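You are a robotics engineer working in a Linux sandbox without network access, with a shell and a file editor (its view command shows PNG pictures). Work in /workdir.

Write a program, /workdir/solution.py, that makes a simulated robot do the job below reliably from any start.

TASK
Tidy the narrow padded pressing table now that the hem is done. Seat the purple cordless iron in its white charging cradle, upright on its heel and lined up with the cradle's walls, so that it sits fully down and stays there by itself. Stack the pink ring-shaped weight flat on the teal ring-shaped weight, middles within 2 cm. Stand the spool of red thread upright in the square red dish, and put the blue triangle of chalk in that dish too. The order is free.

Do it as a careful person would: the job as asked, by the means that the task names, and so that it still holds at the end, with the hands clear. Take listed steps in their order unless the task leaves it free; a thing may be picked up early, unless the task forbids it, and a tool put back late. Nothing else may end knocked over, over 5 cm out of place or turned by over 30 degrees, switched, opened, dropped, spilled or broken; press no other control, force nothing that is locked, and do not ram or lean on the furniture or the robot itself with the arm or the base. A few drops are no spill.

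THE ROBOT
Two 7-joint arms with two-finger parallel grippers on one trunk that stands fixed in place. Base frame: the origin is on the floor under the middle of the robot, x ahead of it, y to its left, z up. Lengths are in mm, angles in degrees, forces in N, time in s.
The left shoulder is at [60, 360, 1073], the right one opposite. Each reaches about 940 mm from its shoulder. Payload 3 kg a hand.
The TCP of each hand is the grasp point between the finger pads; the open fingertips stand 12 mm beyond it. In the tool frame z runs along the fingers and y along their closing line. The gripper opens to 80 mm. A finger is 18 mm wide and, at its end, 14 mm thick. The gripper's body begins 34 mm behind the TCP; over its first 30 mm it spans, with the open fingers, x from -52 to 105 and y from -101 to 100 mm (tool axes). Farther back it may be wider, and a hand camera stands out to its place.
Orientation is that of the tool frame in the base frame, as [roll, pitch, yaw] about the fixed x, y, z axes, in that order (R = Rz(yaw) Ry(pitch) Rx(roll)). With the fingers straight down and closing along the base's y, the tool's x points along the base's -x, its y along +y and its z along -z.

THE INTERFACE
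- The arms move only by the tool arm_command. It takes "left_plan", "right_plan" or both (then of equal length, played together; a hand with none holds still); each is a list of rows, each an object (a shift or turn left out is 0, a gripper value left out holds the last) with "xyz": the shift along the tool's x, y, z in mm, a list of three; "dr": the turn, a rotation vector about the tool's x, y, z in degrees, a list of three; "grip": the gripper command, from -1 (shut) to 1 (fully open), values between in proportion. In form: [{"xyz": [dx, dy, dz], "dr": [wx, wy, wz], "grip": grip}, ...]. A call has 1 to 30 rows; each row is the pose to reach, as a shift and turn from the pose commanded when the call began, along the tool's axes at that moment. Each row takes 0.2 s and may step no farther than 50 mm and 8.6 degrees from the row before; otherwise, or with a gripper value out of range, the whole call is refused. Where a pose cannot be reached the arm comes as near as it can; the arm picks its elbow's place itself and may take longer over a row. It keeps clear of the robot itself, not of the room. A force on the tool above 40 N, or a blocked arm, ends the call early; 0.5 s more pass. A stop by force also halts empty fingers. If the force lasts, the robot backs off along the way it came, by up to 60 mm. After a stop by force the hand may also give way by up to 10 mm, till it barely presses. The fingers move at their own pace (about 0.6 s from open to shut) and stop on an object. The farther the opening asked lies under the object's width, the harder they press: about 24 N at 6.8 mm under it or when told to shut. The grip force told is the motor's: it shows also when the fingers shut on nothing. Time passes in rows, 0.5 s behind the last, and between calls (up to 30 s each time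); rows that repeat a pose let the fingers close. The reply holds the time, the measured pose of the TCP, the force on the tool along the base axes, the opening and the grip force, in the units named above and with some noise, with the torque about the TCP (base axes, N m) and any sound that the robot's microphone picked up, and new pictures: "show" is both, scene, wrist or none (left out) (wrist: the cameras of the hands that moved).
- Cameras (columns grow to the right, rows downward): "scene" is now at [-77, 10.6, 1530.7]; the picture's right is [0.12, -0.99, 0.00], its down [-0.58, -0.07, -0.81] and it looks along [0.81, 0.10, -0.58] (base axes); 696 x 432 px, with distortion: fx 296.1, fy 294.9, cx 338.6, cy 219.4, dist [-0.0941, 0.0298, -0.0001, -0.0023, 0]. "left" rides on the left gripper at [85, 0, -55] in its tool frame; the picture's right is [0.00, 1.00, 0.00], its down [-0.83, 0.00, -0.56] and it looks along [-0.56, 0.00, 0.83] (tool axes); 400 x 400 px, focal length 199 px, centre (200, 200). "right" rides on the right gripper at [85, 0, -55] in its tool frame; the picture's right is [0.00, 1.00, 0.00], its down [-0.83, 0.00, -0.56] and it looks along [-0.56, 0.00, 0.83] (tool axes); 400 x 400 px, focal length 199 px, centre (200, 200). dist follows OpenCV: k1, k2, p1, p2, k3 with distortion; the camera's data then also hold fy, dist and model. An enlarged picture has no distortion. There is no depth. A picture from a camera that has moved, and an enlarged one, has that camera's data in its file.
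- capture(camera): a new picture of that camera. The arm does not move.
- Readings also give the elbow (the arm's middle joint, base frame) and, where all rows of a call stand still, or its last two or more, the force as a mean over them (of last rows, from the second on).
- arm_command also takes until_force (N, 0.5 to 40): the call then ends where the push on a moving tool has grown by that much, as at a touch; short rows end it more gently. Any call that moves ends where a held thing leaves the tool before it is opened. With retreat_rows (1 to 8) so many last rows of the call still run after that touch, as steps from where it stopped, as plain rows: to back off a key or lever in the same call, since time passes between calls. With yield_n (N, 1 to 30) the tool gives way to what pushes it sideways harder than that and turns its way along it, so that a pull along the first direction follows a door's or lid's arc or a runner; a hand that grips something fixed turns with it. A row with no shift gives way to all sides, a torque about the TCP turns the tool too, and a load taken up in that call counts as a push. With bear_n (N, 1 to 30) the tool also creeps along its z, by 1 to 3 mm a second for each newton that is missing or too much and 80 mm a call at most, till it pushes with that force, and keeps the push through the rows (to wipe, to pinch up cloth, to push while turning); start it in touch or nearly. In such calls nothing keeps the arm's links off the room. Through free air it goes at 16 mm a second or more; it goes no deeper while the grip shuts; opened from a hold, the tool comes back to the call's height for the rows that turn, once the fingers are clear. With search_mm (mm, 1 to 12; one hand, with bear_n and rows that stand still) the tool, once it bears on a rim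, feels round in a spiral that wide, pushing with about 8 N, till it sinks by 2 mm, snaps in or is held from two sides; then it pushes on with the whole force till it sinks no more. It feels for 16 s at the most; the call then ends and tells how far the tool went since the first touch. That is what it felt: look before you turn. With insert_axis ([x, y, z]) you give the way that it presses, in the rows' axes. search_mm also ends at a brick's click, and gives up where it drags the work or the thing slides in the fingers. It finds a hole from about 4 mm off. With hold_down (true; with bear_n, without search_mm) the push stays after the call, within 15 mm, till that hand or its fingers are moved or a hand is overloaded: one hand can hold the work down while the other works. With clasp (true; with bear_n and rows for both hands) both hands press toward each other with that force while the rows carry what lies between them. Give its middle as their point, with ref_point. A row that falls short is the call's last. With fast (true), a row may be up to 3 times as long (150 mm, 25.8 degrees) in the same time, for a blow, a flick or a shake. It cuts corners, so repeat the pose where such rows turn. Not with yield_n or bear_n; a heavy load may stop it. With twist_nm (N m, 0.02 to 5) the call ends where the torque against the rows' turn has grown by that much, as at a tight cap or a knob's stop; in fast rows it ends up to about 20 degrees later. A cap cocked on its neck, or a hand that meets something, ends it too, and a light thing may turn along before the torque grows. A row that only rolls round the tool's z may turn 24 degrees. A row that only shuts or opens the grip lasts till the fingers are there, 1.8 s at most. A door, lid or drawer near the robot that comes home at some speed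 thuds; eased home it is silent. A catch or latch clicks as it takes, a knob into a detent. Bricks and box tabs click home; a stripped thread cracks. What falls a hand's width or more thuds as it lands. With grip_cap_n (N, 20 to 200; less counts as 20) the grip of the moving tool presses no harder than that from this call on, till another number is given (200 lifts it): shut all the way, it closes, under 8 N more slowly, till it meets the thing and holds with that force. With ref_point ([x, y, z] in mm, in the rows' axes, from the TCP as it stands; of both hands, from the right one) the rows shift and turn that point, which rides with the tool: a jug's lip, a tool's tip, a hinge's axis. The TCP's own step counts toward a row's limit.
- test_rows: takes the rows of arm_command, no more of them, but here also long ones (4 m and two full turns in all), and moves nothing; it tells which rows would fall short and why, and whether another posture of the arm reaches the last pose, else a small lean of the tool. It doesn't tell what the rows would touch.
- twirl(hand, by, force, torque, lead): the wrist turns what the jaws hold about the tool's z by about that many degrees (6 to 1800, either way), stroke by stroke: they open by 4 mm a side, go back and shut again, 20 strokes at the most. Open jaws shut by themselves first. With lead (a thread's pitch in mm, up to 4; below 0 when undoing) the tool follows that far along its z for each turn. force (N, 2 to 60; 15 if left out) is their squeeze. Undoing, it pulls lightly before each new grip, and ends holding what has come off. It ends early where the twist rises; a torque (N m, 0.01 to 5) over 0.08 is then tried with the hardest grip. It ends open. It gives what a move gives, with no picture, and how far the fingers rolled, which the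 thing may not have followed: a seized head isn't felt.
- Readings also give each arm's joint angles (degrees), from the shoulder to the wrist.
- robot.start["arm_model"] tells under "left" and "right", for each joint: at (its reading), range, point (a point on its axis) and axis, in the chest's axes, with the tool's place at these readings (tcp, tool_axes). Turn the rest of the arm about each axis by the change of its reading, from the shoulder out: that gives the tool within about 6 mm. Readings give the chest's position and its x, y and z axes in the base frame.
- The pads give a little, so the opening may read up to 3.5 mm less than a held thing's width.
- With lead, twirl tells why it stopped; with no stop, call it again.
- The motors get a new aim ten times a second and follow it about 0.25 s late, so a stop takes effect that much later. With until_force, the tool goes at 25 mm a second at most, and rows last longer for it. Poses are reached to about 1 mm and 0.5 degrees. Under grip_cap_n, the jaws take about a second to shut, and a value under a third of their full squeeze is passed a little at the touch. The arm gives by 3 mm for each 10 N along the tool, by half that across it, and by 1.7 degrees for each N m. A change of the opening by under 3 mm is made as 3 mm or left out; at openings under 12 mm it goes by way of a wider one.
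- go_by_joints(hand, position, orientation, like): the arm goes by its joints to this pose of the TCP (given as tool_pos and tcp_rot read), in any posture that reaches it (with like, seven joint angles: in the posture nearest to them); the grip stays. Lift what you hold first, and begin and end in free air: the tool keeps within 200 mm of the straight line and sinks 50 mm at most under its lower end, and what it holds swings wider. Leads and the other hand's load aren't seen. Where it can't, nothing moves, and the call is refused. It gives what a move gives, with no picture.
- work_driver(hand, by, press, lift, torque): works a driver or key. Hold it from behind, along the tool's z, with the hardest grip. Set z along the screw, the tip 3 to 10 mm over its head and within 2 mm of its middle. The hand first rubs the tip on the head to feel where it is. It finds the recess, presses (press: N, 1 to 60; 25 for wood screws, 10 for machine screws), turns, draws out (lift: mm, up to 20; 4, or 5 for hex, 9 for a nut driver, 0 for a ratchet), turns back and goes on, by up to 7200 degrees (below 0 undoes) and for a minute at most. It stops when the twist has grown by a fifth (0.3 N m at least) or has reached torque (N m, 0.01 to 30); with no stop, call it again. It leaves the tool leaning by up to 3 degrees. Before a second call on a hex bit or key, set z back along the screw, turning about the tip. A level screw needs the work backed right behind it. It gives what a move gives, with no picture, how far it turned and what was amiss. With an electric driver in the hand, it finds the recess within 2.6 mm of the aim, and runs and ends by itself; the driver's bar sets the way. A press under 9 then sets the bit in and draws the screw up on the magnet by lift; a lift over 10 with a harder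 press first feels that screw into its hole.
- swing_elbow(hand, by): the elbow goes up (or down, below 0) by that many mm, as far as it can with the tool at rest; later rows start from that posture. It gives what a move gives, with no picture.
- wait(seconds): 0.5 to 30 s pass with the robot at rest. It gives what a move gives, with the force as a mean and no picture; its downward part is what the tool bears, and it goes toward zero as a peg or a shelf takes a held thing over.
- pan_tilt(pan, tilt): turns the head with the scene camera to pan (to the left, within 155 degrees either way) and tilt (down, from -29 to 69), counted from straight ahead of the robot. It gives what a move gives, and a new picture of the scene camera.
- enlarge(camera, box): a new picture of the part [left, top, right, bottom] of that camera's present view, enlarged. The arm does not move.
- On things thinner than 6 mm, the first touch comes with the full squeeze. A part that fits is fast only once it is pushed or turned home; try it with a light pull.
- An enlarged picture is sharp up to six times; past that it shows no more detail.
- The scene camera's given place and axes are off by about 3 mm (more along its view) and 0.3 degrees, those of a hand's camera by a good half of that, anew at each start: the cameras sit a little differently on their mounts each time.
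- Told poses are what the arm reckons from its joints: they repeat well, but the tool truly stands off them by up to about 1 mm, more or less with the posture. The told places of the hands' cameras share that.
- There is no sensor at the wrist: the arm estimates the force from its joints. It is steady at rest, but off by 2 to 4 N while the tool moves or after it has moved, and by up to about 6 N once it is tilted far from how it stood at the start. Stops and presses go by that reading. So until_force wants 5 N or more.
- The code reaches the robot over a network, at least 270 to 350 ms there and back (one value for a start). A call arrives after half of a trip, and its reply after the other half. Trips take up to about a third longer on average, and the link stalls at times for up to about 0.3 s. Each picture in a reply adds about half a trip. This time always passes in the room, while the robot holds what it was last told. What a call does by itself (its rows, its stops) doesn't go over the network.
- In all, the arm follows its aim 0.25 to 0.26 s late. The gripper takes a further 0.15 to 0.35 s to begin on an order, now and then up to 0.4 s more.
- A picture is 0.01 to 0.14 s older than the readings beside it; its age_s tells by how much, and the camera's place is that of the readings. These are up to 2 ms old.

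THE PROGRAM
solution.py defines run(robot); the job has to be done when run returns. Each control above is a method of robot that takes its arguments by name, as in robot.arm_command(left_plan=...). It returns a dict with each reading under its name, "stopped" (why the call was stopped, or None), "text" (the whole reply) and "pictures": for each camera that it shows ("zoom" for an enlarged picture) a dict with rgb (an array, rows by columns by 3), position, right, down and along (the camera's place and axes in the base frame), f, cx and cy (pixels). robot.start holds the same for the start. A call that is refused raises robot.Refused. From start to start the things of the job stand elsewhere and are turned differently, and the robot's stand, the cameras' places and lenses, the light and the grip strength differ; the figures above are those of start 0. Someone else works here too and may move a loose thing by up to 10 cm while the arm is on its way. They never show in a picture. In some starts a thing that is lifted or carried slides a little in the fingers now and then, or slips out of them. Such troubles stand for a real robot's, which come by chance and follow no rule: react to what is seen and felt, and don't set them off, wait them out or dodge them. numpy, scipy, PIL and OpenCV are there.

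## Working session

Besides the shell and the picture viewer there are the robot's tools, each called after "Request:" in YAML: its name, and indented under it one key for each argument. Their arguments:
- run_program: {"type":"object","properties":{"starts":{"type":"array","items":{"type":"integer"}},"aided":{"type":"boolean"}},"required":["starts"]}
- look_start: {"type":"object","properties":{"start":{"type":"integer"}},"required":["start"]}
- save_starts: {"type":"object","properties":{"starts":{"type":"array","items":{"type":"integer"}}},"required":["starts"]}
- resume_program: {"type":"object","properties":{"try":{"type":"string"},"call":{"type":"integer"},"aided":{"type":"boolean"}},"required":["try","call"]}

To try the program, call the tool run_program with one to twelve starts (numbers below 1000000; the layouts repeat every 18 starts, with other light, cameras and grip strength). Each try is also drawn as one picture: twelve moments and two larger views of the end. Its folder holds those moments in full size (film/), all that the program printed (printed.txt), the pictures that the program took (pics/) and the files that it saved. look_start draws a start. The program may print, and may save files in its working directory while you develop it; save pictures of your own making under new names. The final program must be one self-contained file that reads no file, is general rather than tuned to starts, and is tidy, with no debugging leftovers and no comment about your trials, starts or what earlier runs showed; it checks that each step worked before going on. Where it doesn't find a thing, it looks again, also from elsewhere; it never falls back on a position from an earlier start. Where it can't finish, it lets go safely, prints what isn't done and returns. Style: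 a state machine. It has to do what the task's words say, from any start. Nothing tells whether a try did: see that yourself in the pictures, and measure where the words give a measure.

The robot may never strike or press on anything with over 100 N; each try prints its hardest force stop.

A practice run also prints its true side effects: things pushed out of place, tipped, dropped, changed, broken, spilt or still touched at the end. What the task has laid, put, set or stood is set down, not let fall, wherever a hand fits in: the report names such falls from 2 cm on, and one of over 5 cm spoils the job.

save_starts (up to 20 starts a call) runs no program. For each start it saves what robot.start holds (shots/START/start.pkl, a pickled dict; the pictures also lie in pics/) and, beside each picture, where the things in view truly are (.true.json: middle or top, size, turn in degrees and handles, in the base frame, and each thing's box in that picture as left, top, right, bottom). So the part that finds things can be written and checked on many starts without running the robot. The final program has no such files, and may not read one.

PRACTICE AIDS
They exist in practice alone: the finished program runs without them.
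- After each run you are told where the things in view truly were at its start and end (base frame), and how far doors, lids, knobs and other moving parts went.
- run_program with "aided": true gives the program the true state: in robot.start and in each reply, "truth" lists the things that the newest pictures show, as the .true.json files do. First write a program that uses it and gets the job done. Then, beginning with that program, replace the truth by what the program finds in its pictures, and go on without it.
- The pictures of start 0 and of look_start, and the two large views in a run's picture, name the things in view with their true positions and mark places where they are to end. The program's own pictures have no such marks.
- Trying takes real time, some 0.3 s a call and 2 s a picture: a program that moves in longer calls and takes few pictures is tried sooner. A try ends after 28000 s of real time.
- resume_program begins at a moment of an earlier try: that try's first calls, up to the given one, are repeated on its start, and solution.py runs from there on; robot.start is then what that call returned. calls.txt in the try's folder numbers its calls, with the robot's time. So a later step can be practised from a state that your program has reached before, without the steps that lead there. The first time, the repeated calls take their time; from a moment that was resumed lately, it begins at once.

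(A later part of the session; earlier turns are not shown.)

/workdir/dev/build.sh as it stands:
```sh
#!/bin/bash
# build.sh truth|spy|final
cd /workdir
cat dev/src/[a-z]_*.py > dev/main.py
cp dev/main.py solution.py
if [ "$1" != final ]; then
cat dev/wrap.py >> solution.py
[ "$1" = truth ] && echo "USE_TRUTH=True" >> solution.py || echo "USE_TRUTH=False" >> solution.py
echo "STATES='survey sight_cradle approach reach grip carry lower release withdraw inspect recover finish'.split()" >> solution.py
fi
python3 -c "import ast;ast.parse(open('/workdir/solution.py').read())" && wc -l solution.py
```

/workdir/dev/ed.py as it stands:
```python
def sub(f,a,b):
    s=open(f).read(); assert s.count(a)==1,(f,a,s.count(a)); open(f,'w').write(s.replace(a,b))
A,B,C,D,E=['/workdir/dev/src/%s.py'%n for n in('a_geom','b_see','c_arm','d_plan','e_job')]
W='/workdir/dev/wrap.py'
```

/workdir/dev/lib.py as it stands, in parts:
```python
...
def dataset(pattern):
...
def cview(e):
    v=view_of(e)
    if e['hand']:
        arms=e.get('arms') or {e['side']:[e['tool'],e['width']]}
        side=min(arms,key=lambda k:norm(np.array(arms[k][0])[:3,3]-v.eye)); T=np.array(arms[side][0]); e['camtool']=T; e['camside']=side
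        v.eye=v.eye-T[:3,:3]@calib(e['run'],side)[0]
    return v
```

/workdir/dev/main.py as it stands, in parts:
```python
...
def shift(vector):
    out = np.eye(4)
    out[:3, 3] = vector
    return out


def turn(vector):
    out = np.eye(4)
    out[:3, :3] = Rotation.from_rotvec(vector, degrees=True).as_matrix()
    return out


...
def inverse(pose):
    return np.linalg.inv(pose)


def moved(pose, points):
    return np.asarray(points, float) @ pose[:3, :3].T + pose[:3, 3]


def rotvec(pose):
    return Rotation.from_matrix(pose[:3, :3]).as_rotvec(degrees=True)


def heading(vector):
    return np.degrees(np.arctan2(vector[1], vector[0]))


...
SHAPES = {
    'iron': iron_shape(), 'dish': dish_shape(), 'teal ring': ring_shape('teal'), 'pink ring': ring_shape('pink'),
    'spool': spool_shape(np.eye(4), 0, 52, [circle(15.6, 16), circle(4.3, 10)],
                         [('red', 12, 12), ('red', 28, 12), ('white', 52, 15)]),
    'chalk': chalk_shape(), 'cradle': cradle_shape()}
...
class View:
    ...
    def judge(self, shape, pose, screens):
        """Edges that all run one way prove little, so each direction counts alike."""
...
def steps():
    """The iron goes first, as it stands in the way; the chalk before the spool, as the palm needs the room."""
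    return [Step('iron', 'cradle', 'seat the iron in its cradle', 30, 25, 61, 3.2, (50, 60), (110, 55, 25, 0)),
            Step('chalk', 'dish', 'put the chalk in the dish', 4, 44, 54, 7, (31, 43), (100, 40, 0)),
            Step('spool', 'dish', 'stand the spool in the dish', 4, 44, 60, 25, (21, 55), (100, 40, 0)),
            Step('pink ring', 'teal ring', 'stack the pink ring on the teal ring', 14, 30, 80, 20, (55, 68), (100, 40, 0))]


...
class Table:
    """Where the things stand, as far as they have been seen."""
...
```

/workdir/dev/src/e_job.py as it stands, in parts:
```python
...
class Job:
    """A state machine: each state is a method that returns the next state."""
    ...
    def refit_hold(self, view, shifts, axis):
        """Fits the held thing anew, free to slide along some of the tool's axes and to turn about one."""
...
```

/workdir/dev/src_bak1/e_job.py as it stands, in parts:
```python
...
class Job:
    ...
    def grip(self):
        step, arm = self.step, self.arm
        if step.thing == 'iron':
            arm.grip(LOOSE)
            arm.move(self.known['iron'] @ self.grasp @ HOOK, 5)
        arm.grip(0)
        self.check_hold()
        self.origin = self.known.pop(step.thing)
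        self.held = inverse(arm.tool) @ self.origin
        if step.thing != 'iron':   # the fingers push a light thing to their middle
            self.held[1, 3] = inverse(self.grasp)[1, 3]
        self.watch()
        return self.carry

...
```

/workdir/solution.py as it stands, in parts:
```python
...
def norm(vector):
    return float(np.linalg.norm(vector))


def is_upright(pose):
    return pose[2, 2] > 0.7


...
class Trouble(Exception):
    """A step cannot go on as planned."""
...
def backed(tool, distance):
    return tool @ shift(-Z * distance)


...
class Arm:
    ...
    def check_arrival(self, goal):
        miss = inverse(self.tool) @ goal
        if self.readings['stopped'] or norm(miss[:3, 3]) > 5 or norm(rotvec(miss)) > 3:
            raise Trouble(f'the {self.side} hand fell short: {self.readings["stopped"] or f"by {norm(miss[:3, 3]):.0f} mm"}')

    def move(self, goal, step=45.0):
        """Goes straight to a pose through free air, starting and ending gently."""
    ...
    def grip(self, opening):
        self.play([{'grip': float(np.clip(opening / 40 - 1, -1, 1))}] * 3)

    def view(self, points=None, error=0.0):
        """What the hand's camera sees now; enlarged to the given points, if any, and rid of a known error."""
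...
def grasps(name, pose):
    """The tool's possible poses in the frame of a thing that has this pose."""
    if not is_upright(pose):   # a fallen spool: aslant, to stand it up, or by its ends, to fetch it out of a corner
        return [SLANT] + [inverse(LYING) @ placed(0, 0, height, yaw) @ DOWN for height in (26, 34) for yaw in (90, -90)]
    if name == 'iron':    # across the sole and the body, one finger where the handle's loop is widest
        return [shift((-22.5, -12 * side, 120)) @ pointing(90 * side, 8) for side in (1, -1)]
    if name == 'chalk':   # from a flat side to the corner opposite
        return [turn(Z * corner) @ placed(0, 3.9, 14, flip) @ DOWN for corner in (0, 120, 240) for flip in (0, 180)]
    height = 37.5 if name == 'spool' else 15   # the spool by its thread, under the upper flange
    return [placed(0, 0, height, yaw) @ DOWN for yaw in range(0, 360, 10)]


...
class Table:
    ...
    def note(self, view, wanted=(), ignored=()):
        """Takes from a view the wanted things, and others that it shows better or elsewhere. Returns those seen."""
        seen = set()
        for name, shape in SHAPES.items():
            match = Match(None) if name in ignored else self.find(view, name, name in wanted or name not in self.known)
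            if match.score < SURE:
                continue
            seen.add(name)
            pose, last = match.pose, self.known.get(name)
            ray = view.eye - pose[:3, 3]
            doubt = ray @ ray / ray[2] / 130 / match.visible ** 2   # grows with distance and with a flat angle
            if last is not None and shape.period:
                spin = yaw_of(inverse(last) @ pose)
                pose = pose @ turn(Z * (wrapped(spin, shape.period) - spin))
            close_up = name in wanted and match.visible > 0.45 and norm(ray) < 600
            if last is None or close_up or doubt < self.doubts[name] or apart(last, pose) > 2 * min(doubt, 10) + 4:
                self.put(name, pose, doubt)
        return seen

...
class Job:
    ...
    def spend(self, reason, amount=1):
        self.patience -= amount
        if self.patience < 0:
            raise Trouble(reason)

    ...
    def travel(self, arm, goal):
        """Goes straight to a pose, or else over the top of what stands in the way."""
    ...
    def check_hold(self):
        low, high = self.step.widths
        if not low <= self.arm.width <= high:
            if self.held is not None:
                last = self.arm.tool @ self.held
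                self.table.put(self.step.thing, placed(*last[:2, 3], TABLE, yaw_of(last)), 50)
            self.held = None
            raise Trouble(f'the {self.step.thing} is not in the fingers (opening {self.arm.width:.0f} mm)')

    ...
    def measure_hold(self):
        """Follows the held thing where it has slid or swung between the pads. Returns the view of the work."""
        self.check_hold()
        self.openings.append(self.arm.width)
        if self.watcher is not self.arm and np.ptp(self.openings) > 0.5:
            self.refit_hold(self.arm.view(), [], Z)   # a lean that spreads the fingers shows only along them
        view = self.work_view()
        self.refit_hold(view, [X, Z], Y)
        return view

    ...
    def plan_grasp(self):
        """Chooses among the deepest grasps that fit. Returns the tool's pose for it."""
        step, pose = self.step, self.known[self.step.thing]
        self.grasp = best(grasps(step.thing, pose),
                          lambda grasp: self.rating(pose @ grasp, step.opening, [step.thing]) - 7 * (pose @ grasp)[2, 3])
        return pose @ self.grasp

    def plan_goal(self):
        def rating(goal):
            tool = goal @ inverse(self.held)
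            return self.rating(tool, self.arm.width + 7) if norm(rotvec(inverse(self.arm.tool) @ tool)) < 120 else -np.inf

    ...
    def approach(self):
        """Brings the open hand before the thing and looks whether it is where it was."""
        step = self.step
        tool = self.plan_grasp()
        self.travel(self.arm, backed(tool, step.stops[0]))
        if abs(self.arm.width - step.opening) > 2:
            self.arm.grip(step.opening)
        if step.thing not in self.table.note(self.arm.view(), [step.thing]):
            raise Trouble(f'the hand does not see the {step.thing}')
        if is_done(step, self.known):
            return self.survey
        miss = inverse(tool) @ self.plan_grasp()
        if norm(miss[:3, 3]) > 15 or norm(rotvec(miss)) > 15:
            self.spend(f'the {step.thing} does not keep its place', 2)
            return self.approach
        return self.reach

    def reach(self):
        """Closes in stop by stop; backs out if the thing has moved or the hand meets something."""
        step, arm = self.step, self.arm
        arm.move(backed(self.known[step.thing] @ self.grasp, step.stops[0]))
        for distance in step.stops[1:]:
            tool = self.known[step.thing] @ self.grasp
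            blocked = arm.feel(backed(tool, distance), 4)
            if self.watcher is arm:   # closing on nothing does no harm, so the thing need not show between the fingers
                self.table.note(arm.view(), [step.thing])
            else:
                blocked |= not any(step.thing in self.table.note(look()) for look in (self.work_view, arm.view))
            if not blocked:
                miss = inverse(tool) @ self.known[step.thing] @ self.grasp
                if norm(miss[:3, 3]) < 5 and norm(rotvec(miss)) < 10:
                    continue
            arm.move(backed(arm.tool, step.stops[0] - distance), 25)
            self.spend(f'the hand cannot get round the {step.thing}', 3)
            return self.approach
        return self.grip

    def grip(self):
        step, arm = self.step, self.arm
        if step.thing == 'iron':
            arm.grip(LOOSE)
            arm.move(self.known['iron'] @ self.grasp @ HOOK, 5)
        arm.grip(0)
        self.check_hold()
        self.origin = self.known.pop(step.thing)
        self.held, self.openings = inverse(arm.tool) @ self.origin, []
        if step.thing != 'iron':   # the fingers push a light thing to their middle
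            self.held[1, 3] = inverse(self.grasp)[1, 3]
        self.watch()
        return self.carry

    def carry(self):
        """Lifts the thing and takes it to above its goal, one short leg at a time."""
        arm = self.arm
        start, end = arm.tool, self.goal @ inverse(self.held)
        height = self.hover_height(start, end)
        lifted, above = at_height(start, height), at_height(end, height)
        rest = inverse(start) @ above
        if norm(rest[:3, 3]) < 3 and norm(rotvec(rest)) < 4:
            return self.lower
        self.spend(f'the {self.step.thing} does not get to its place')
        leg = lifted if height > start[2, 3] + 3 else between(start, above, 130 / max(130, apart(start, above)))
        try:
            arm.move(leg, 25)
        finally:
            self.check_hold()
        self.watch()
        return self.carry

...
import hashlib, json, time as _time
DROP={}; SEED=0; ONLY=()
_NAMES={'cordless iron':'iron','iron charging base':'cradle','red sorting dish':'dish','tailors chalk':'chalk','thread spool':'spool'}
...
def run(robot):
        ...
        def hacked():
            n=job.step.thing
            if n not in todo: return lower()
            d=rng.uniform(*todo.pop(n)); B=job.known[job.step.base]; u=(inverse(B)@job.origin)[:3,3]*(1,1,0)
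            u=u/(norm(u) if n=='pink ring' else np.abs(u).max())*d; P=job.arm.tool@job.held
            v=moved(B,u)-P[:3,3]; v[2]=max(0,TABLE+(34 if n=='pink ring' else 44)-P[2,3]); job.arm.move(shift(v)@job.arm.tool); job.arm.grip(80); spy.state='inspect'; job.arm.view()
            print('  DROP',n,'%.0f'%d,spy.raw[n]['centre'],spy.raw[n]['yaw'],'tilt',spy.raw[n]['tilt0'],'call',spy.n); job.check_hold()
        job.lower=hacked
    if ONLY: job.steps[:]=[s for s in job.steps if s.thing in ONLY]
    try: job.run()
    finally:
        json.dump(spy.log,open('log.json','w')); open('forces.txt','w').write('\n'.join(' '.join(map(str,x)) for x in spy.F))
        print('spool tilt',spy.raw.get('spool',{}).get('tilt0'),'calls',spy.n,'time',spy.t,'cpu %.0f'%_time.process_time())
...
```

Request:
run_program:
  starts: [52,53,55,61,62]
  aided: true

```text
start 52: the program ran to its end; ended at 540 s after 240 calls; force stops 0; side effects: none; picture: runs/026_start52/film.png
truly, at the start (base frame, mm): cordless iron middle [570.0, -3.0, 1022.0], turned -86.0 degrees; iron charging base top [762.0, 114.0, 927.0], turned -86.0 degrees; pattern weight middle [468.0, 132.0, 904.0], turned -14.0 degrees; pattern weight middle [580.0, 117.0, 904.0], turned -21.0 degrees; thread spool middle [483.0, 11.0, 923.0], turned -86.0 degrees; red sorting dish middle [326.0, 43.0, 909.0], turned -86.0 degrees; tailors chalk middle [316.0, 125.0, 901.0], turned -14.0 degrees; cordless iron heat dial middle [571.0, -18.0, 982.0], turned to 0.0 degrees (shut 0.0, open 180.0); thimble middle [303.0, -59.0, 909.0], turned -86.0 degrees; iron charging base middle [762.0, 114.0, 919.0], turned -86.0 degrees
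truly, at the end (base frame, mm): cordless iron middle [758.0, 112.0, 1052.0], turned -88.0 degrees; iron charging base top [762.0, 114.0, 927.0], turned -86.0 degrees; pattern weight middle [468.0, 132.0, 904.0], turned -14.0 degrees; pattern weight middle [580.0, 117.0, 904.0], turned -21.0 degrees; thread spool middle [419.0, 37.0, 927.0], turned -137.0 degrees; red sorting dish middle [402.0, 18.0, 909.0], turned -88.0 degrees; tailors chalk middle [390.0, 17.0, 905.0], turned 2.0 degrees; door magnet middle [818.0, -335.0, 1240.0], turned -86.0 degrees
truly, parts that move: cordless iron heat dial turns from 0 (shut) to 180 (open) degrees: 0 at the start, 0 to 0 on the way, 0 at the end; left leaf's pull-out prop slides from 0 (shut) to 160 (open) mm: 0 at the start, 0 to 0 on the way, 0 at the end; right leaf's pull-out prop slides from 0 (shut) to 160 (open) mm: 0 at the start, 0 to 0 on the way, 0 at the end; right table leaf turns from 0 (shut) to 90 (open) degrees: -0 at the start, -0 to -0 on the way, -0 at the end
[0] 
  ## in hand iron [-3.  2.  0.] tilt 5 w 56 carry 25
  ## in hand iron [-3.  1.  0.] tilt 5 w 56 carry 26
  !! hold iron [ 3 -1  0] tilt 1/5 carry 26
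  ## in hand iron [-2.  2.  0.] tilt 5 w 56 carry 28
  ## in hand iron [-3.  2.  0.] tilt 5 w 56 carry 31
  ## in hand iron [-3.  2. -0.] tilt 5 w 56 carry 34
  ## in hand iron [-3.  2.  1.] tilt 0 w 56 carry 37
  ## in hand iron [-3.  1.  0.] tilt 0 w 56 lower 41
  stop 44 withdraw stopped in row 5 (right hand): the force on the tool changed by as muc
withdraw: the right hand fell short: stopped in row 5 (right hand): the force on the tool changed by as much as was asked; the commanded pose now lies on the row's line, as far along as the tool got
[50] si ap9 rea gr19 ca ca ca ca ca ca lo38 rel wi rec wi in
  ## moved dish [326.0, 43.0, 909.0] -86.0 -> [402.0, 18.0, 909.0] -88.0 tilt 0 in reach
  stop 67 carry stopped in row 5 (right hand): the held thing left the tool; the comma
carry: the chalk is not in the fingers (opening 15 mm)
  ## moved chalk [316.0, 125.0, 945.0] -14.0 -> [316.0, 123.0, 901.0] -18.0 tilt 0 in recover
[70] ap54 rea gr62 ca ca rec wi in
  !! wrong iron [ 1 27  0  2] survey 73
[81] si ap78
  !! wrong iron [ 0 27  0  2] survey 86
[93] si ap91
[121] ap97 rea gr105 ca ca ca ca ca lo115 rel wi in
  !! wrong iron [ 0 27  0  2] survey 124
[132] si ap129
  !! wrong iron [ 1 27  0  2] survey 137
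[144] si ap142
  !! wrong iron [ 1 27  0  2] survey 149
  !! wrong iron [  0 -12   0   3] sight_cradle 153
[156] si ap154
  !! wrong iron [ 0 27  0  2] survey 161
[168] si ap166
  ## in hand spool [-35.  -2.  57.] tilt 90 w 80 inspect 193
  DROP spool 49 [486.0, 12.0, 910.0] -90.0 tilt 90 call 193
hacked: the spool is not in the fingers (opening 80 mm)
  unseen spool inspect 196
[196] ap172 rea gr180 ca ca ca ca ca rec wi in
approach: the right hand fell short: by 5 mm
withdraw: the right hand fell short: by 30 mm
withdraw: the right hand fell short: by 16 mm
[207] ap199 rec wi rec wi rec wi in
approach: the left hand fell short: by 50 mm
[215] ap210 rec wi in
[238] ap218 rea gr226 ca ca ca lo232 rel wi in
All done.
spool tilt 0 calls 240 time 539.0 cpu 125

start 53: the program ran to its end; ended at 476 s after 229 calls; force stops 0; side effects: none; picture: runs/026_start53/film.png
truly, at the start (base frame, mm): cordless iron middle [621.0, -80.0, 1022.0], turned -87.0 degrees; iron charging base top [816.0, 33.0, 927.0], turned -87.0 degrees; pattern weight middle [565.0, 53.0, 904.0], turned 72.0 degrees; pattern weight middle [677.0, 69.0, 904.0], turned -98.0 degrees; thread spool middle [537.0, -60.0, 923.0], turned -9.0 degrees; red sorting dish middle [378.0, -29.0, 909.0], turned -87.0 degrees; tailors chalk middle [341.0, 94.0, 901.0], turned -69.0 degrees; cordless iron heat dial middle [622.0, -95.0, 982.0], turned to 0.0 degrees (shut 0.0, open 180.0); thimble middle [353.0, -130.0, 909.0], turned -87.0 degrees
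truly, at the end (base frame, mm): cordless iron middle [814.0, 30.0, 1052.0], turned -88.0 degrees; iron charging base top [816.0, 33.0, 927.0], turned -87.0 degrees; pattern weight middle [565.0, 53.0, 904.0], turned 72.0 degrees; pattern weight middle [677.0, 69.0, 904.0], turned -98.0 degrees; thread spool middle [355.0, -53.0, 927.0], turned -149.0 degrees; red sorting dish middle [379.0, -29.0, 909.0], turned -87.0 degrees; tailors chalk middle [392.0, -26.0, 905.0], turned -55.0 degrees; thimble middle [353.0, -130.0, 909.0], turned -87.0 degrees; door magnet middle [862.0, -417.0, 1240.0], turned -87.0 degrees
truly, parts that move: cordless iron heat dial turns from 0 (shut) to 180 (open) degrees: 0 at the start, 0 to 0 on the way, 0 at the end; left leaf's pull-out prop slides from 0 (shut) to 160 (open) mm: 0 at the start, 0 to 0 on the way, 0 at the end; right leaf's pull-out prop slides from 0 (shut) to 160 (open) mm: 0 at the start, 0 to 0 on the way, 0 at the end; right table leaf turns from 0 (shut) to 90 (open) degrees: -0 at the start, -0 to -0 on the way, -0 at the end; left locker left door turns from 0 (shut) to 100 (open) degrees: 0 at the start, 0 to 0 on the way, 0 at the end
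[0] 
[38] si ap9 rea gr19 ca ca ca ca lo29 rel wi in
[62] ap42 rea gr50 ca ca ca lo56 rel wi in
  ## in hand spool [ 40. -17.  47.] tilt 81 w 80 inspect 83
  DROP spool 40 [380.0, -57.0, 920.0] -92.0 tilt 99 call 83
hacked: the spool is not in the fingers (opening 80 mm)
[86] ap64 rea gr72 ca ca ca ca rec wi in
  !! hold spool [-6 -1  3] tilt 90/81 grip 98
  !! hold spool [-6  0  4] tilt 90/81 carry 100
  !! hold spool [-5  0  3] tilt 90/81 carry 102
  !! hold spool [-6  0  4] tilt 90/81 carry 104
  !! hold spool [ 1  0 -1] tilt 90/82 lower 107
[110] ap88 rea gr96 ca ca ca ca lo104 rel wi in
[131] ap112 rea gr119 ca ca ca lo125 rel wi in
approach: the spool does not keep its place
[162] ap133 ap135 ap137 ap139 ap141 ap143 ap145 ap147 ap149 ap151 ap153 ap155 ap157 rec wi in
  stop 176 carry stopped in row 6 (left hand): the held thing left the tool; the comman
carry: the left hand fell short: stopped in row 6 (left hand): the held thing left the tool; the commanded pose is now the measured one
  ## in hand spool [ 47. -30.  32.] tilt 90 w 41 recover 177
  !! hold spool [-47  29 -33] tilt 90/90 recover 177
carry: the spool is not in the fingers (opening 0 mm)
[181] ap164 rea gr171 ca ca rec ca rec wi in
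[203] ap183 rea gr191 ca ca ca lo197 rel wi in
  !! hold spool [ 1  1 -4] tilt 23/33 carry 219
  !! hold spool [ 2  0 -1] tilt 0/12 carry 221
  !! hold spool [ 2  0 -3] tilt 3/12 lower 224
[227] ap206 rea gr213 ca ca ca ca lo221 rel wi in
All done.
spool tilt 0 calls 229 time 475.5 cpu 55

start 55: the program ran to its end; ended at 329 s after 165 calls; force stops 0; side effects: none; picture: runs/026_start55/film.png
truly, at the start (base frame, mm): cordless iron middle [592.0, -23.0, 1022.0], turned -86.0 degrees; iron charging base top [785.0, 93.0, 927.0], turned -86.0 degrees; pattern weight middle [484.0, 106.0, 904.0], turned 171.0 degrees; pattern weight middle [701.0, -34.0, 904.0], turned 93.0 degrees; thread spool middle [495.0, -23.0, 923.0], turned 137.0 degrees; red sorting dish middle [399.0, -25.0, 909.0], turned -164.0 degrees; tailors chalk middle [378.0, 121.0, 901.0], turned -4.0 degrees; cordless iron heat dial middle [593.0, -37.0, 982.0], turned to 0.0 degrees (shut 0.0, open 180.0); iron charging base middle [785.0, 93.0, 919.0], turned -86.0 degrees; thimble middle [325.0, -77.0, 909.0], turned -86.0 degrees
truly, at the end (base frame, mm): cordless iron middle [783.0, 89.0, 1052.0], turned -88.0 degrees; iron charging base top [785.0, 93.0, 927.0], turned -86.0 degrees; pattern weight middle [484.0, 106.0, 904.0], turned 171.0 degrees; pattern weight middle [701.0, -34.0, 904.0], turned 93.0 degrees; thread spool middle [410.0, -4.0, 927.0], turned -105.0 degrees; red sorting dish middle [399.0, -25.0, 909.0], turned -164.0 degrees; tailors chalk middle [385.0, -25.0, 905.0], turned 15.0 degrees; door magnet middle [837.0, -356.0, 1240.0], turned -86.0 degrees
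truly, parts that move: cordless iron heat dial turns from 0 (shut) to 180 (open) degrees: 0 at the start, 0 to 0 on the way, 0 at the end; right leaf's pull-out prop slides from 0 (shut) to 160 (open) mm: 0 at the start, 0 to 0 on the way, 0 at the end; right table leaf turns from 0 (shut) to 90 (open) degrees: -0 at the start, -0 to -0 on the way, -0 at the end; left locker left door turns from 0 (shut) to 100 (open) degrees: 0 at the start, 0 to 0 on the way, 0 at the end
[0] 
  !! wrong cradle [  7 -16   0   0] survey 4
[38] si ap9 rea gr19 ca ca ca ca lo29 rel wi in
  ## moved chalk [378.0, 121.0, 901.0] -4.0 -> [331.0, 47.0, 901.0] -5.0 tilt 0 in reach
[68] ap42 rea ap49 rea gr56 ca ca ca lo62 rel wi in
  ## in hand spool [ 29. -31.  51.] tilt 90 w 80 inspect 89
  DROP spool 34 [403.0, -53.0, 916.0] 106.0 tilt 90 call 89
hacked: the spool is not in the fingers (opening 80 mm)
[92] ap70 rea gr78 ca ca ca ca rec wi in
  stop 101 reach stopped in row 10 (left hand): the force on the tool changed by as muc
  stop 109 reach stopped in row 11 (left hand): the force on the tool changed by as muc
  stop 117 reach stopped in row 11 (left hand): the force on the tool changed by as muc
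[140] ap94 rea ap103 rea ap111 rea ap119 rea gr126 ca ca ca ca lo134 rel wi in
[163] ap142 rea gr149 ca ca ca ca lo157 rel wi in
All done.
spool tilt 0 calls 165 time 328.2 cpu 42

start 61: the program ran to its end; ended at 324 s after 159 calls; force stops 0; side effects: none; picture: runs/026_start61/film.png
truly, at the start (base frame, mm): cordless iron middle [546.0, -78.0, 1022.0], turned -87.0 degrees; iron charging base top [740.0, 35.0, 927.0], turned -87.0 degrees; pattern weight middle [410.0, -17.0, 904.0], turned -25.0 degrees; pattern weight middle [599.0, 101.0, 904.0], turned -43.0 degrees; thread spool middle [448.0, -126.0, 923.0], turned -170.0 degrees; red sorting dish middle [289.0, -22.0, 909.0], turned 28.0 degrees; tailors chalk middle [264.0, 72.0, 901.0], turned -178.0 degrees; cordless iron heat dial middle [546.0, -93.0, 982.0], turned to 0.0 degrees (shut 0.0, open 180.0); iron charging base middle [740.0, 35.0, 919.0], turned -87.0 degrees; thimble middle [278.0, -129.0, 909.0], turned -87.0 degrees
truly, at the end (base frame, mm): cordless iron middle [740.0, 32.0, 1052.0], turned -87.0 degrees; iron charging base top [740.0, 35.0, 927.0], turned -87.0 degrees; pattern weight middle [410.0, -17.0, 904.0], turned -25.0 degrees; pattern weight middle [599.0, 101.0, 904.0], turned -43.0 degrees; thread spool middle [306.0, -69.0, 927.0], turned 176.0 degrees; red sorting dish middle [313.0, -42.0, 909.0], turned 27.0 degrees; tailors chalk middle [316.0, -34.0, 905.0], turned 88.0 degrees; door magnet middle [787.0, -415.0, 1240.0], turned -87.0 degrees; thimble middle [278.0, -129.0, 909.0], turned -87.0 degrees
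truly, parts that move: cordless iron heat dial turns from 0 (shut) to 180 (open) degrees: 0 at the start, 0 to 0 on the way, 0 at the end; left leaf's pull-out prop slides from 0 (shut) to 160 (open) mm: 0 at the start, 0 to 0 on the way, 0 at the end; right leaf's pull-out prop slides from 0 (shut) to 160 (open) mm: 0 at the start, 0 to 0 on the way, 0 at the end
[0] 
[38] si ap9 rea gr19 ca ca ca ca lo29 rel wi in
  ## moved dish [289.0, -22.0, 909.0] 28.0 -> [312.0, -43.0, 909.0] 28.0 tilt 0 in reach
[66] ap42 ap45 rea gr52 ca ca ca ca lo60 rel wi in
  ## in hand spool [12. 29. 46.] tilt 78 w 80 inspect 87
  DROP spool 39 [340.0, -38.0, 921.0] -148.0 tilt 78 call 87
hacked: the spool is not in the fingers (opening 80 mm)
[90] ap68 rea gr76 ca ca ca ca rec wi in
  unseen spool reach 118
  !! hold spool [-2 -1  2] tilt 90/80 grip 120
  !! hold spool [-2 -2  2] tilt 90/81 carry 122
  !! hold spool [-2 -2  2] tilt 89/79 carry 124
  !! hold spool [-2 -1  1] tilt 90/80 carry 126
  !! hold spool [-3  0  2] tilt 90/80 lower 129
[132] ap92 rea ap99 rea ap105 rea ap111 rea gr118 ca ca ca ca lo126 rel wi in
  !! hold spool [ 1 -1 -3] tilt 10/2 carry 149
  !! hold spool [ 1  0 -3] tilt 0/8 carry 151
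  !! hold spool [ 2  0 -3] tilt 0/8 lower 154
[157] ap134 rea gr141 ca ca ca ca ca lo151 rel wi in
All done.
spool tilt 0 calls 159 time 323.7 cpu 45

start 62: the program ran to its end; ended at 235 s after 111 calls; force stops 0; side effects: none; picture: runs/026_start62/film.png
truly, at the start (base frame, mm): cordless iron middle [577.0, -24.0, 1022.0], turned -87.0 degrees; iron charging base top [772.0, 89.0, 927.0], turned -87.0 degrees; pattern weight middle [408.0, 135.0, 904.0], turned 90.0 degrees; pattern weight middle [618.0, 118.0, 904.0], turned 62.0 degrees; thread spool middle [458.0, 17.0, 923.0], turned 16.0 degrees; red sorting dish middle [334.0, 28.0, 909.0], turned -87.0 degrees; tailors chalk middle [328.0, 140.0, 901.0], turned -99.0 degrees; cordless iron heat dial middle [578.0, -39.0, 982.0], turned to 0.0 degrees (shut 0.0, open 180.0); door magnet middle [817.0, -361.0, 1240.0], turned -87.0 degrees; thimble middle [309.0, -74.0, 909.0], turned -87.0 degrees; iron charging base middle [772.0, 89.0, 919.0], turned -87.0 degrees
truly, at the end (base frame, mm): cordless iron middle [771.0, 83.0, 1052.0], turned -87.0 degrees; iron charging base top [772.0, 89.0, 927.0], turned -87.0 degrees; pattern weight middle [408.0, 135.0, 904.0], turned 90.0 degrees; pattern weight middle [618.0, 118.0, 904.0], turned 62.0 degrees; thread spool middle [348.0, 46.0, 927.0], turned 139.0 degrees; red sorting dish middle [335.0, 28.0, 909.0], turned -87.0 degrees; tailors chalk middle [326.0, 21.0, 905.0], turned -115.0 degrees; door magnet middle [817.0, -361.0, 1240.0], turned -87.0 degrees
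truly, parts that move: cordless iron heat dial turns from 0 (shut) to 180 (open) degrees: 0 at the start, 0 to 0 on the way, 0 at the end; left leaf's pull-out prop slides from 0 (shut) to 160 (open) mm: 0 at the start, 0 to 0 on the way, 0 at the end; right leaf's pull-out prop slides from 0 (shut) to 160 (open) mm: 0 at the start, 0 to 0 on the way, 0 at the end
[0] 
[38] si ap9 rea gr19 ca ca ca ca lo29 rel wi in
[62] ap42 rea gr50 ca ca ca lo56 rel wi in
  ## in hand spool [-36. -30.  58.] tilt 90 w 80 inspect 81
  DROP spool 53 [425.0, -5.0, 910.0] 86.0 tilt 90 call 81
hacked: the spool is not in the fingers (opening 80 mm)
[84] ap64 rea gr72 ca ca ca rec wi in
  !! hold spool [ 2 -1 -4] tilt 78/90 carry 99
  !! hold spool [ 1  0 -3] tilt 1/13 carry 101
  !! hold spool [ 1 -1 -3] tilt 0/12 carry 103
  !! hold spool [ 1  0 -3] tilt 0/11 lower 106
[109] ap87 rea gr95 ca ca ca ca lo103 rel wi in
All done.
spool tilt 0 calls 111 time 234.1 cpu 39
```

```bash
cd /workdir/dev; cat ironlog.py | head -20; python3 - <<'EOF'
exec(open('/workdir/dev/case.py').read().split('if __name__')[0])
import re
for l in open('/workdir/runs/026_start52/forces.txt').read().split('\n'):
    m=re.match(r'(\d+) (\w+) \w+ (\[.*?\]) (\[.*?\]) (\[.*?\]) (\[.*?\]) ([\d.-]+) ([\d.-]+) (.*)',l)
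    if 18<int(m[1])<50:
        R=Rotation.from_euler('xyz',eval(m[4]),degrees=True).as_matrix()
        print(m[1],m[2],m[3],'yaw %.1f dip %.1f roll %.1f'%(heading(R[:,2]),-np.degrees(R[2,2]),np.degrees(R[2,1])),m[5],m[6],m[7],m[8],m[9][:10])
for e in dataset('026_start52'):
    if 18<e['call']<51:
        r=e['raw']['iron']; P=e['tool']@e['held'] if e.get('held') is not None else e['known']['iron']
        print(e['call'],e['cam'],r['centre'],r['yaw'],r['tilt'],'est',moved(P,Z*125).round(0),np.degrees(P[2,:2]).round(1))
EOF
OMP_NUM_THREADS=1 python3 case.py 026_start52 73 iron
```

```text
exec(open('/workdir/dev/lib.py').read())
for run in sys.argv[1:]:
  for e in json.load(open(f'/workdir/runs/{run}/log.json')):
    if e.get('thing')!='iron' or e['state']=='survey': continue
    T=np.array(e['T']['iron']); tool=np.array(e['tool']); K=e['known']; P=tool@np.array(e['held']) if e['held'] else np.array(K['iron']); r=e['raw']['iron']
    ti=inverse(T)@tool; tb=inverse(P)@tool
    print(e['call'],e['state'],e['cam'],'w%.1f'%e['width'],'true',r['centre'],r['yaw'],'tilt',r['tilt'],r['foot_top_z'],'| tool in iron',ti[:3,3].round(1),round(heading(ti[:3,2]),1),'| believed',tb[:3,3].round(1),round(heading(tb[:3,2]),1))
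20 grip [555.7, 18.2, 1017.1] yaw 3.2 dip 8.0 roll 0.2 [3.1, 1.9, 2.0] [-0.04, 0.04, -0.07] 57.1 0.2 None
21 grip [559.5, 18.8, 1037.7] yaw 3.5 dip -0.0 roll -0.3 [2.4, 2.9, -0.6] [0.13, 0.04, -0.22] 56.8 0.1 None
22 grip [559.6, 18.5, 1038.2] yaw 3.5 dip -0.1 roll -0.5 [2.2, 1.9, 1.7] [0.08, -0.09, -0.2] 54.0 24.1 None
24 carry [559.2, 18.8, 1097.5] yaw 3.5 dip 0.1 roll -0.3 [2.0, 2.8, -6.9] [0.17, 0.1, -0.26] 55.7 24.6 None
27 carry [671.1, 85.3, 1096.2] yaw 3.8 dip 0.4 roll -0.3 [3.3, 2.2, -7.0] [-0.04, 0.15, -0.14] 55.7 23.9 None
30 carry [671.1, 85.3, 1102.3] yaw 3.8 dip 0.3 roll -0.4 [3.6, 2.4, -7.5] [0.03, -0.04, -0.23] 55.7 24.3 None
33 carry [671.6, 85.6, 1107.2] yaw 3.8 dip 0.3 roll -0.4 [3.3, 3.2, -7.0] [0.13, 0.08, -0.19] 55.7 24.0 None
36 carry [751.5, 133.3, 1106.9] yaw 4.3 dip -0.4 roll -5.0 [3.4, 1.4, -7.8] [-0.02, -0.08, -0.05] 55.7 24.1 None
39 lower [750.6, 132.2, 1106.7] yaw 4.2 dip -0.3 roll -5.6 [3.9, 2.3, -6.8] [0.03, -0.02, -0.2] 55.7 24.3 None
40 lower [749.2, 132.9, 1073.0] yaw 4.2 dip -0.3 roll -5.5 [2.6, 3.1, -4.5] [-0.1, 0.03, -0.22] 55.7 24.1 stopped in
43 release [749.4, 133.0, 1073.3] yaw 3.8 dip -0.8 roll -5.9 [3.9, 1.6, 0.5] [-0.12, -0.19, -0.08] 58.8 0.4 None
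44 withdraw [748.3, 133.4, 1069.2] yaw 4.1 dip 2.4 roll -2.8 [2.8, 2.1, -0.2] [-0.09, -0.04, -0.22] 58.8 0.3 stopped in
46 withdraw [744.0, 134.1, 1048.7] yaw 4.0 dip 7.8 roll -0.3 [3.1, -0.4, 4.1] [-0.1, 0.03, -0.18] 59.1 0.9 None
47 withdraw [744.0, 134.2, 1048.7] yaw 4.0 dip 7.7 roll -0.3 [2.8, -0.9, 4.3] [-0.08, 0.04, -0.16] 59.1 0.9 None
48 withdraw [692.7, 132.5, 1054.2] yaw 4.1 dip 8.2 roll 0.1 [3.1, 2.3, 1.3] [-0.08, 0.0, -0.17] 61.9 0.1 None
49 withdraw [634.9, 128.4, 1062.6] yaw 3.8 dip 8.0 roll 0.0 [3.8, 2.4, 1.9] [-0.03, 0.02, -0.21] 61.9 0.1 None
19 zoom [570.0, -3.0, 1022.0] -86.0 0 est [ 570.   -4. 1022.] [0. 0.]
23 zoom [570.0, -3.0, 1022.0] -86.0 0 est [ 570.   -4. 1022.] [-0.  0.]
25 right [570.0, -5.0, 1078.0] -87.0 5 est [ 570.   -3. 1083.] [ 0.2 -0.6]
26 zoom [570.0, -4.0, 1078.0] -87.0 5 est [ 570.   -3. 1083.] [ 0.2 -0.6]
28 right [682.0, 62.0, 1078.0] -86.0 5 est [ 682.   63. 1079.] [0.2 0.8]
29 zoom [682.0, 62.0, 1078.0] -86.0 5 est [ 682.   62. 1080.] [3.2 0.8]
31 right [682.0, 62.0, 1083.0] -86.0 5 est [ 680.   62. 1085.] [ 3.2 -0.5]
32 zoom [682.0, 62.0, 1083.0] -86.0 5 est [ 680.   61. 1086.] [ 6.5 -0.5]
34 right [682.0, 62.0, 1088.0] -86.0 5 est [ 681.   62. 1088.] [ 6.5 -1.3]
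35 zoom [682.0, 62.0, 1088.0] -86.0 5 est [ 681.   63. 1088.] [ 4.7 -1.3]
37 right [763.0, 112.0, 1086.0] -86.0 0 est [ 761.  112. 1087.] [ 0.1 -0.1]
38 zoom [763.0, 112.0, 1086.0] -86.0 0 est [ 761.  112. 1087.] [ 0.8 -0.1]
41 right [760.0, 112.0, 1052.0] -86.0 0 est [ 761.  112. 1052.] [ 0.3 -0.3]
42 zoom [760.0, 112.0, 1052.0] -86.0 0 est [ 761.  112. 1053.] [-0.8 -0.3]
45 right [760.0, 110.0, 1052.0] -86.0 0 est [ 760.  114. 1052.] [0. 0.]
50 right [758.0, 112.0, 1052.0] -88.0 0 est [ 760.  114. 1052.] [0. 0.]
026_start52 73 iron survey dist 1033 | true: 0.32 v0.95 [ 3.6 -4.5  0.   1.5] | stayed: 0.32 v0.95 [ 3.7 -3.9  0.   1.2] | chosen: 0.41 v0.97 [ 0.6 26.6  0.   1.9]
```

```bash
cd /workdir/dev; cat > e13.py <<'EOF'
exec(open('/workdir/dev/case.py').read().split('if __name__')[0]); exec(open('/workdir/dev/src/e_job.py').read())
from types import SimpleNamespace as NS
D={e['call']:e for e in dataset('026_start52')}; H0=D[25]['held']
for name,shifts in (('none',[]),('X',[X]),('XY',[X,Y])):
  for order in (0,1):
    out=[]
    for c in (25,28,31,34,37,41):
        e=D[c]; t=Table(steps()); t.known.update(e['known']); j=NS(arm=NS(tool=e['tool']),step=NS(thing='iron'),table=t,held=H0)
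        if order: Job.refit_hold(j,cview(D[c+1]),[X,Z],Y)
        Job.refit_hold(j,cview(e),shifts,Z)
        if not order: Job.refit_hold(j,cview(D[c+1]),[X,Z],Y)
        out.append('%.1f%s'%(rotvec(j.held@inverse(H0))[2],(moved(j.held,Z*125)-moved(H0,Z*125)).round().astype(int)))
    print(name,order,' '.join(out))
e=D[25]; v=cview(e); t.known.update(e['known'])
for dx in (0,-3): print([round(v.judge(SHAPES['iron'],e['tool']@shift(X*dx)@turn(Z*a)@H0,[]).score,2) for a in range(-8,9,2)])
EOF
OMP_NUM_THREADS=1 python3 e13.py | sed 's/np.float64//g'
```

```text
none 0 0.0[-1  0  1] 0.0[0 0 0] 0.0[-1  0  1] -0.0[-1  0  0] -0.0[-2  0  0] 0.0[-3  0  0]
none 1 0.0[-1  0  1] 0.0[0 0 0] 0.0[-1  0  1] -0.0[-1  0  0] -5.6[-1  2  0] 0.0[-3  0  0]
X 0 -4.9[-3  1 -1] -4.8[-2  1 -1] -4.8[-3  1 -1] -4.6[-3  1  0] -4.7[-3  1  0] -4.9[-2  1  0]
X 1 -5.5[-3  1  1] -4.9[-4  1  0] -4.8[-4  1  1] -4.7[-5  1  0] -0.0[-2  0  0] -6.2[-7  2  0]
XY 0 -4.3[-2  1  1] -4.0[-1 -1  1] -4.7[-3  1 -1] -4.6[-3  1  0] -4.5[-3  1  0] -4.6[-2  1  0]
XY 1 -2.7[-3 -4  1] -4.8[-4  1  0] -4.8[-5  1  1] -4.8[-5  2  0] -0.0[-2  0  0] -5.0[-7  0  0]
[(0.15), (0.17), (0.17), (0.14), (0.16), (0.23), (0.15), (0.1), (0.1)]
[(0.15), (0.21), (0.19), (0.26), (0.17), (0.14), (0.14), (0.14), (0.14)]
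```

```bash
cd /workdir/dev && python3 - <<'EOF'
exec(open('/workdir/dev/ed.py').read())
sub(E,"self.refit_hold(self.arm.view(), [], Z)","self.refit_hold(self.arm.view(), [X], Z)")
sub(D,"2 * min(doubt, 10) + 4","2 * min(doubt, norm(ray) / 65) + 4")
sub(D,"for height in (26, 34)","for height in (25, 35)")
sub(E,"""        miss = inverse(tool) @ self.plan_grasp()
        if norm(miss[:3, 3]) > 15 or norm(rotvec(miss)) > 15:
            self.spend(f'the {step.thing} does not keep its place', 2)
            return self.approach
        return self.reach
""","""        aim = self.known[step.thing] @ self.grasp
        if is_near(tool, aim, 15, 15) and self.rating(aim, step.opening, [step.thing], 0) > min(rating, 4) - 3:
            return self.reach
        self.spend(f'the {step.thing} does not keep its place', 2)
        return self.approach
""".replace(", 0) > min(rating, 4) - 3",") > rating - 3"))
sub(E,"""        tool = self.plan_grasp()
        self.travel(self.arm, backed(tool, step.stops[0]))
""","""        tool = self.plan_grasp()
        self.travel(self.arm, backed(tool, step.stops[0]))
        rating = self.rating(tool, step.opening, [step.thing])
""")
sub(A,'''def is_upright(pose):''','''def is_near(a, b, distance, angle):
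    miss = inverse(a) @ b
    return norm(miss[:3, 3]) < distance and norm(rotvec(miss)) < angle


def is_upright(pose):''')
sub(E,"""            if not blocked:
                miss = inverse(tool) @ self.known[step.thing] @ self.grasp
                if norm(miss[:3, 3]) < 5 and norm(rotvec(miss)) < 10:
                    continue
            arm.move(backed(arm.tool, step.stops[0] - distance), 25)
            self.spend(f'the hand cannot get round the {step.thing}', 3)
            return self.approach
""","""            if blocked or not is_near(tool, self.known[step.thing] @ self.grasp, 5, 10):
                arm.move(backed(arm.tool, step.stops[0] - distance), 25)
                self.spend(f'the hand cannot get round the {step.thing}', 3)
                return self.approach
""")
sub(E,"""        rest = inverse(start) @ above
        if norm(rest[:3, 3]) < 3 and norm(rotvec(rest)) < 4:
""","""        if is_near(start, above, 3, 4):
""")
sub(C,"""        miss = inverse(self.tool) @ goal
        if self.readings['stopped'] or norm(miss[:3, 3]) > 5 or norm(rotvec(miss)) > 3:
            raise Trouble(f'the {self.side} hand fell short: {self.readings["stopped"] or f"by {norm(miss[:3, 3]):.0f} mm"}')
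""","""        if self.readings['stopped'] or not is_near(self.tool, goal, 5, 3):
            raise Trouble(self.readings['stopped'] or f'the {self.side} hand fell short of its aim')
""")
sub(E,"""        low, high = self.step.widths
        if not low <= self.arm.width <= high:
""","""        low, high = self.step.widths
        self.openings.append(self.arm.width)
        if not max(low, self.openings[0] - 5.5) <= self.arm.width <= high:
""")
sub(E,"""        self.check_hold()
        self.openings.append(self.arm.width)
""","""        self.check_hold()
""")
sub(E,"""        arm.grip(0)
        self.check_hold()
""","""        arm.grip(0)
        self.openings = []
        self.check_hold()
""")
sub(E,"self.held, self.openings = inverse(arm.tool) @ self.origin, []","self.held = inverse(arm.tool) @ self.origin")
sub(E,"if norm(rotvec(inverse(self.arm.tool) @ tool)) < 120 else","if is_near(self.arm.tool, tool, np.inf, 120) else")
sub(W,"    if ONLY:","""    if FAKE:
        rng2=np.random.default_rng(int(robot.start['pictures']['scene']['f']*100)+SEED); fake=set(FAKE); reach=job.reach
        def faked():
            n=job.step.base
            if n in fake:
                fake.discard(n); a=rng2.uniform(0,7); d=np.array([np.cos(a),np.sin(a)*0.6,0])*rng2.uniform(30,100); print('  FAKE',n,d.round())
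                job.known[n]=shift(d)@job.known[n]
                if n=='cradle': job.watcher.move(shift(d)@job.watcher.tool)
            return reach()
        job.reach=faked
    if ONLY:""")
sub(W,"DROP={};","DROP={}; FAKE=();")
EOF
./build.sh spy; echo "FAKE=('cradle','teal ring','dish')" >> ../solution.py
```

```text
1278 solution.py
```

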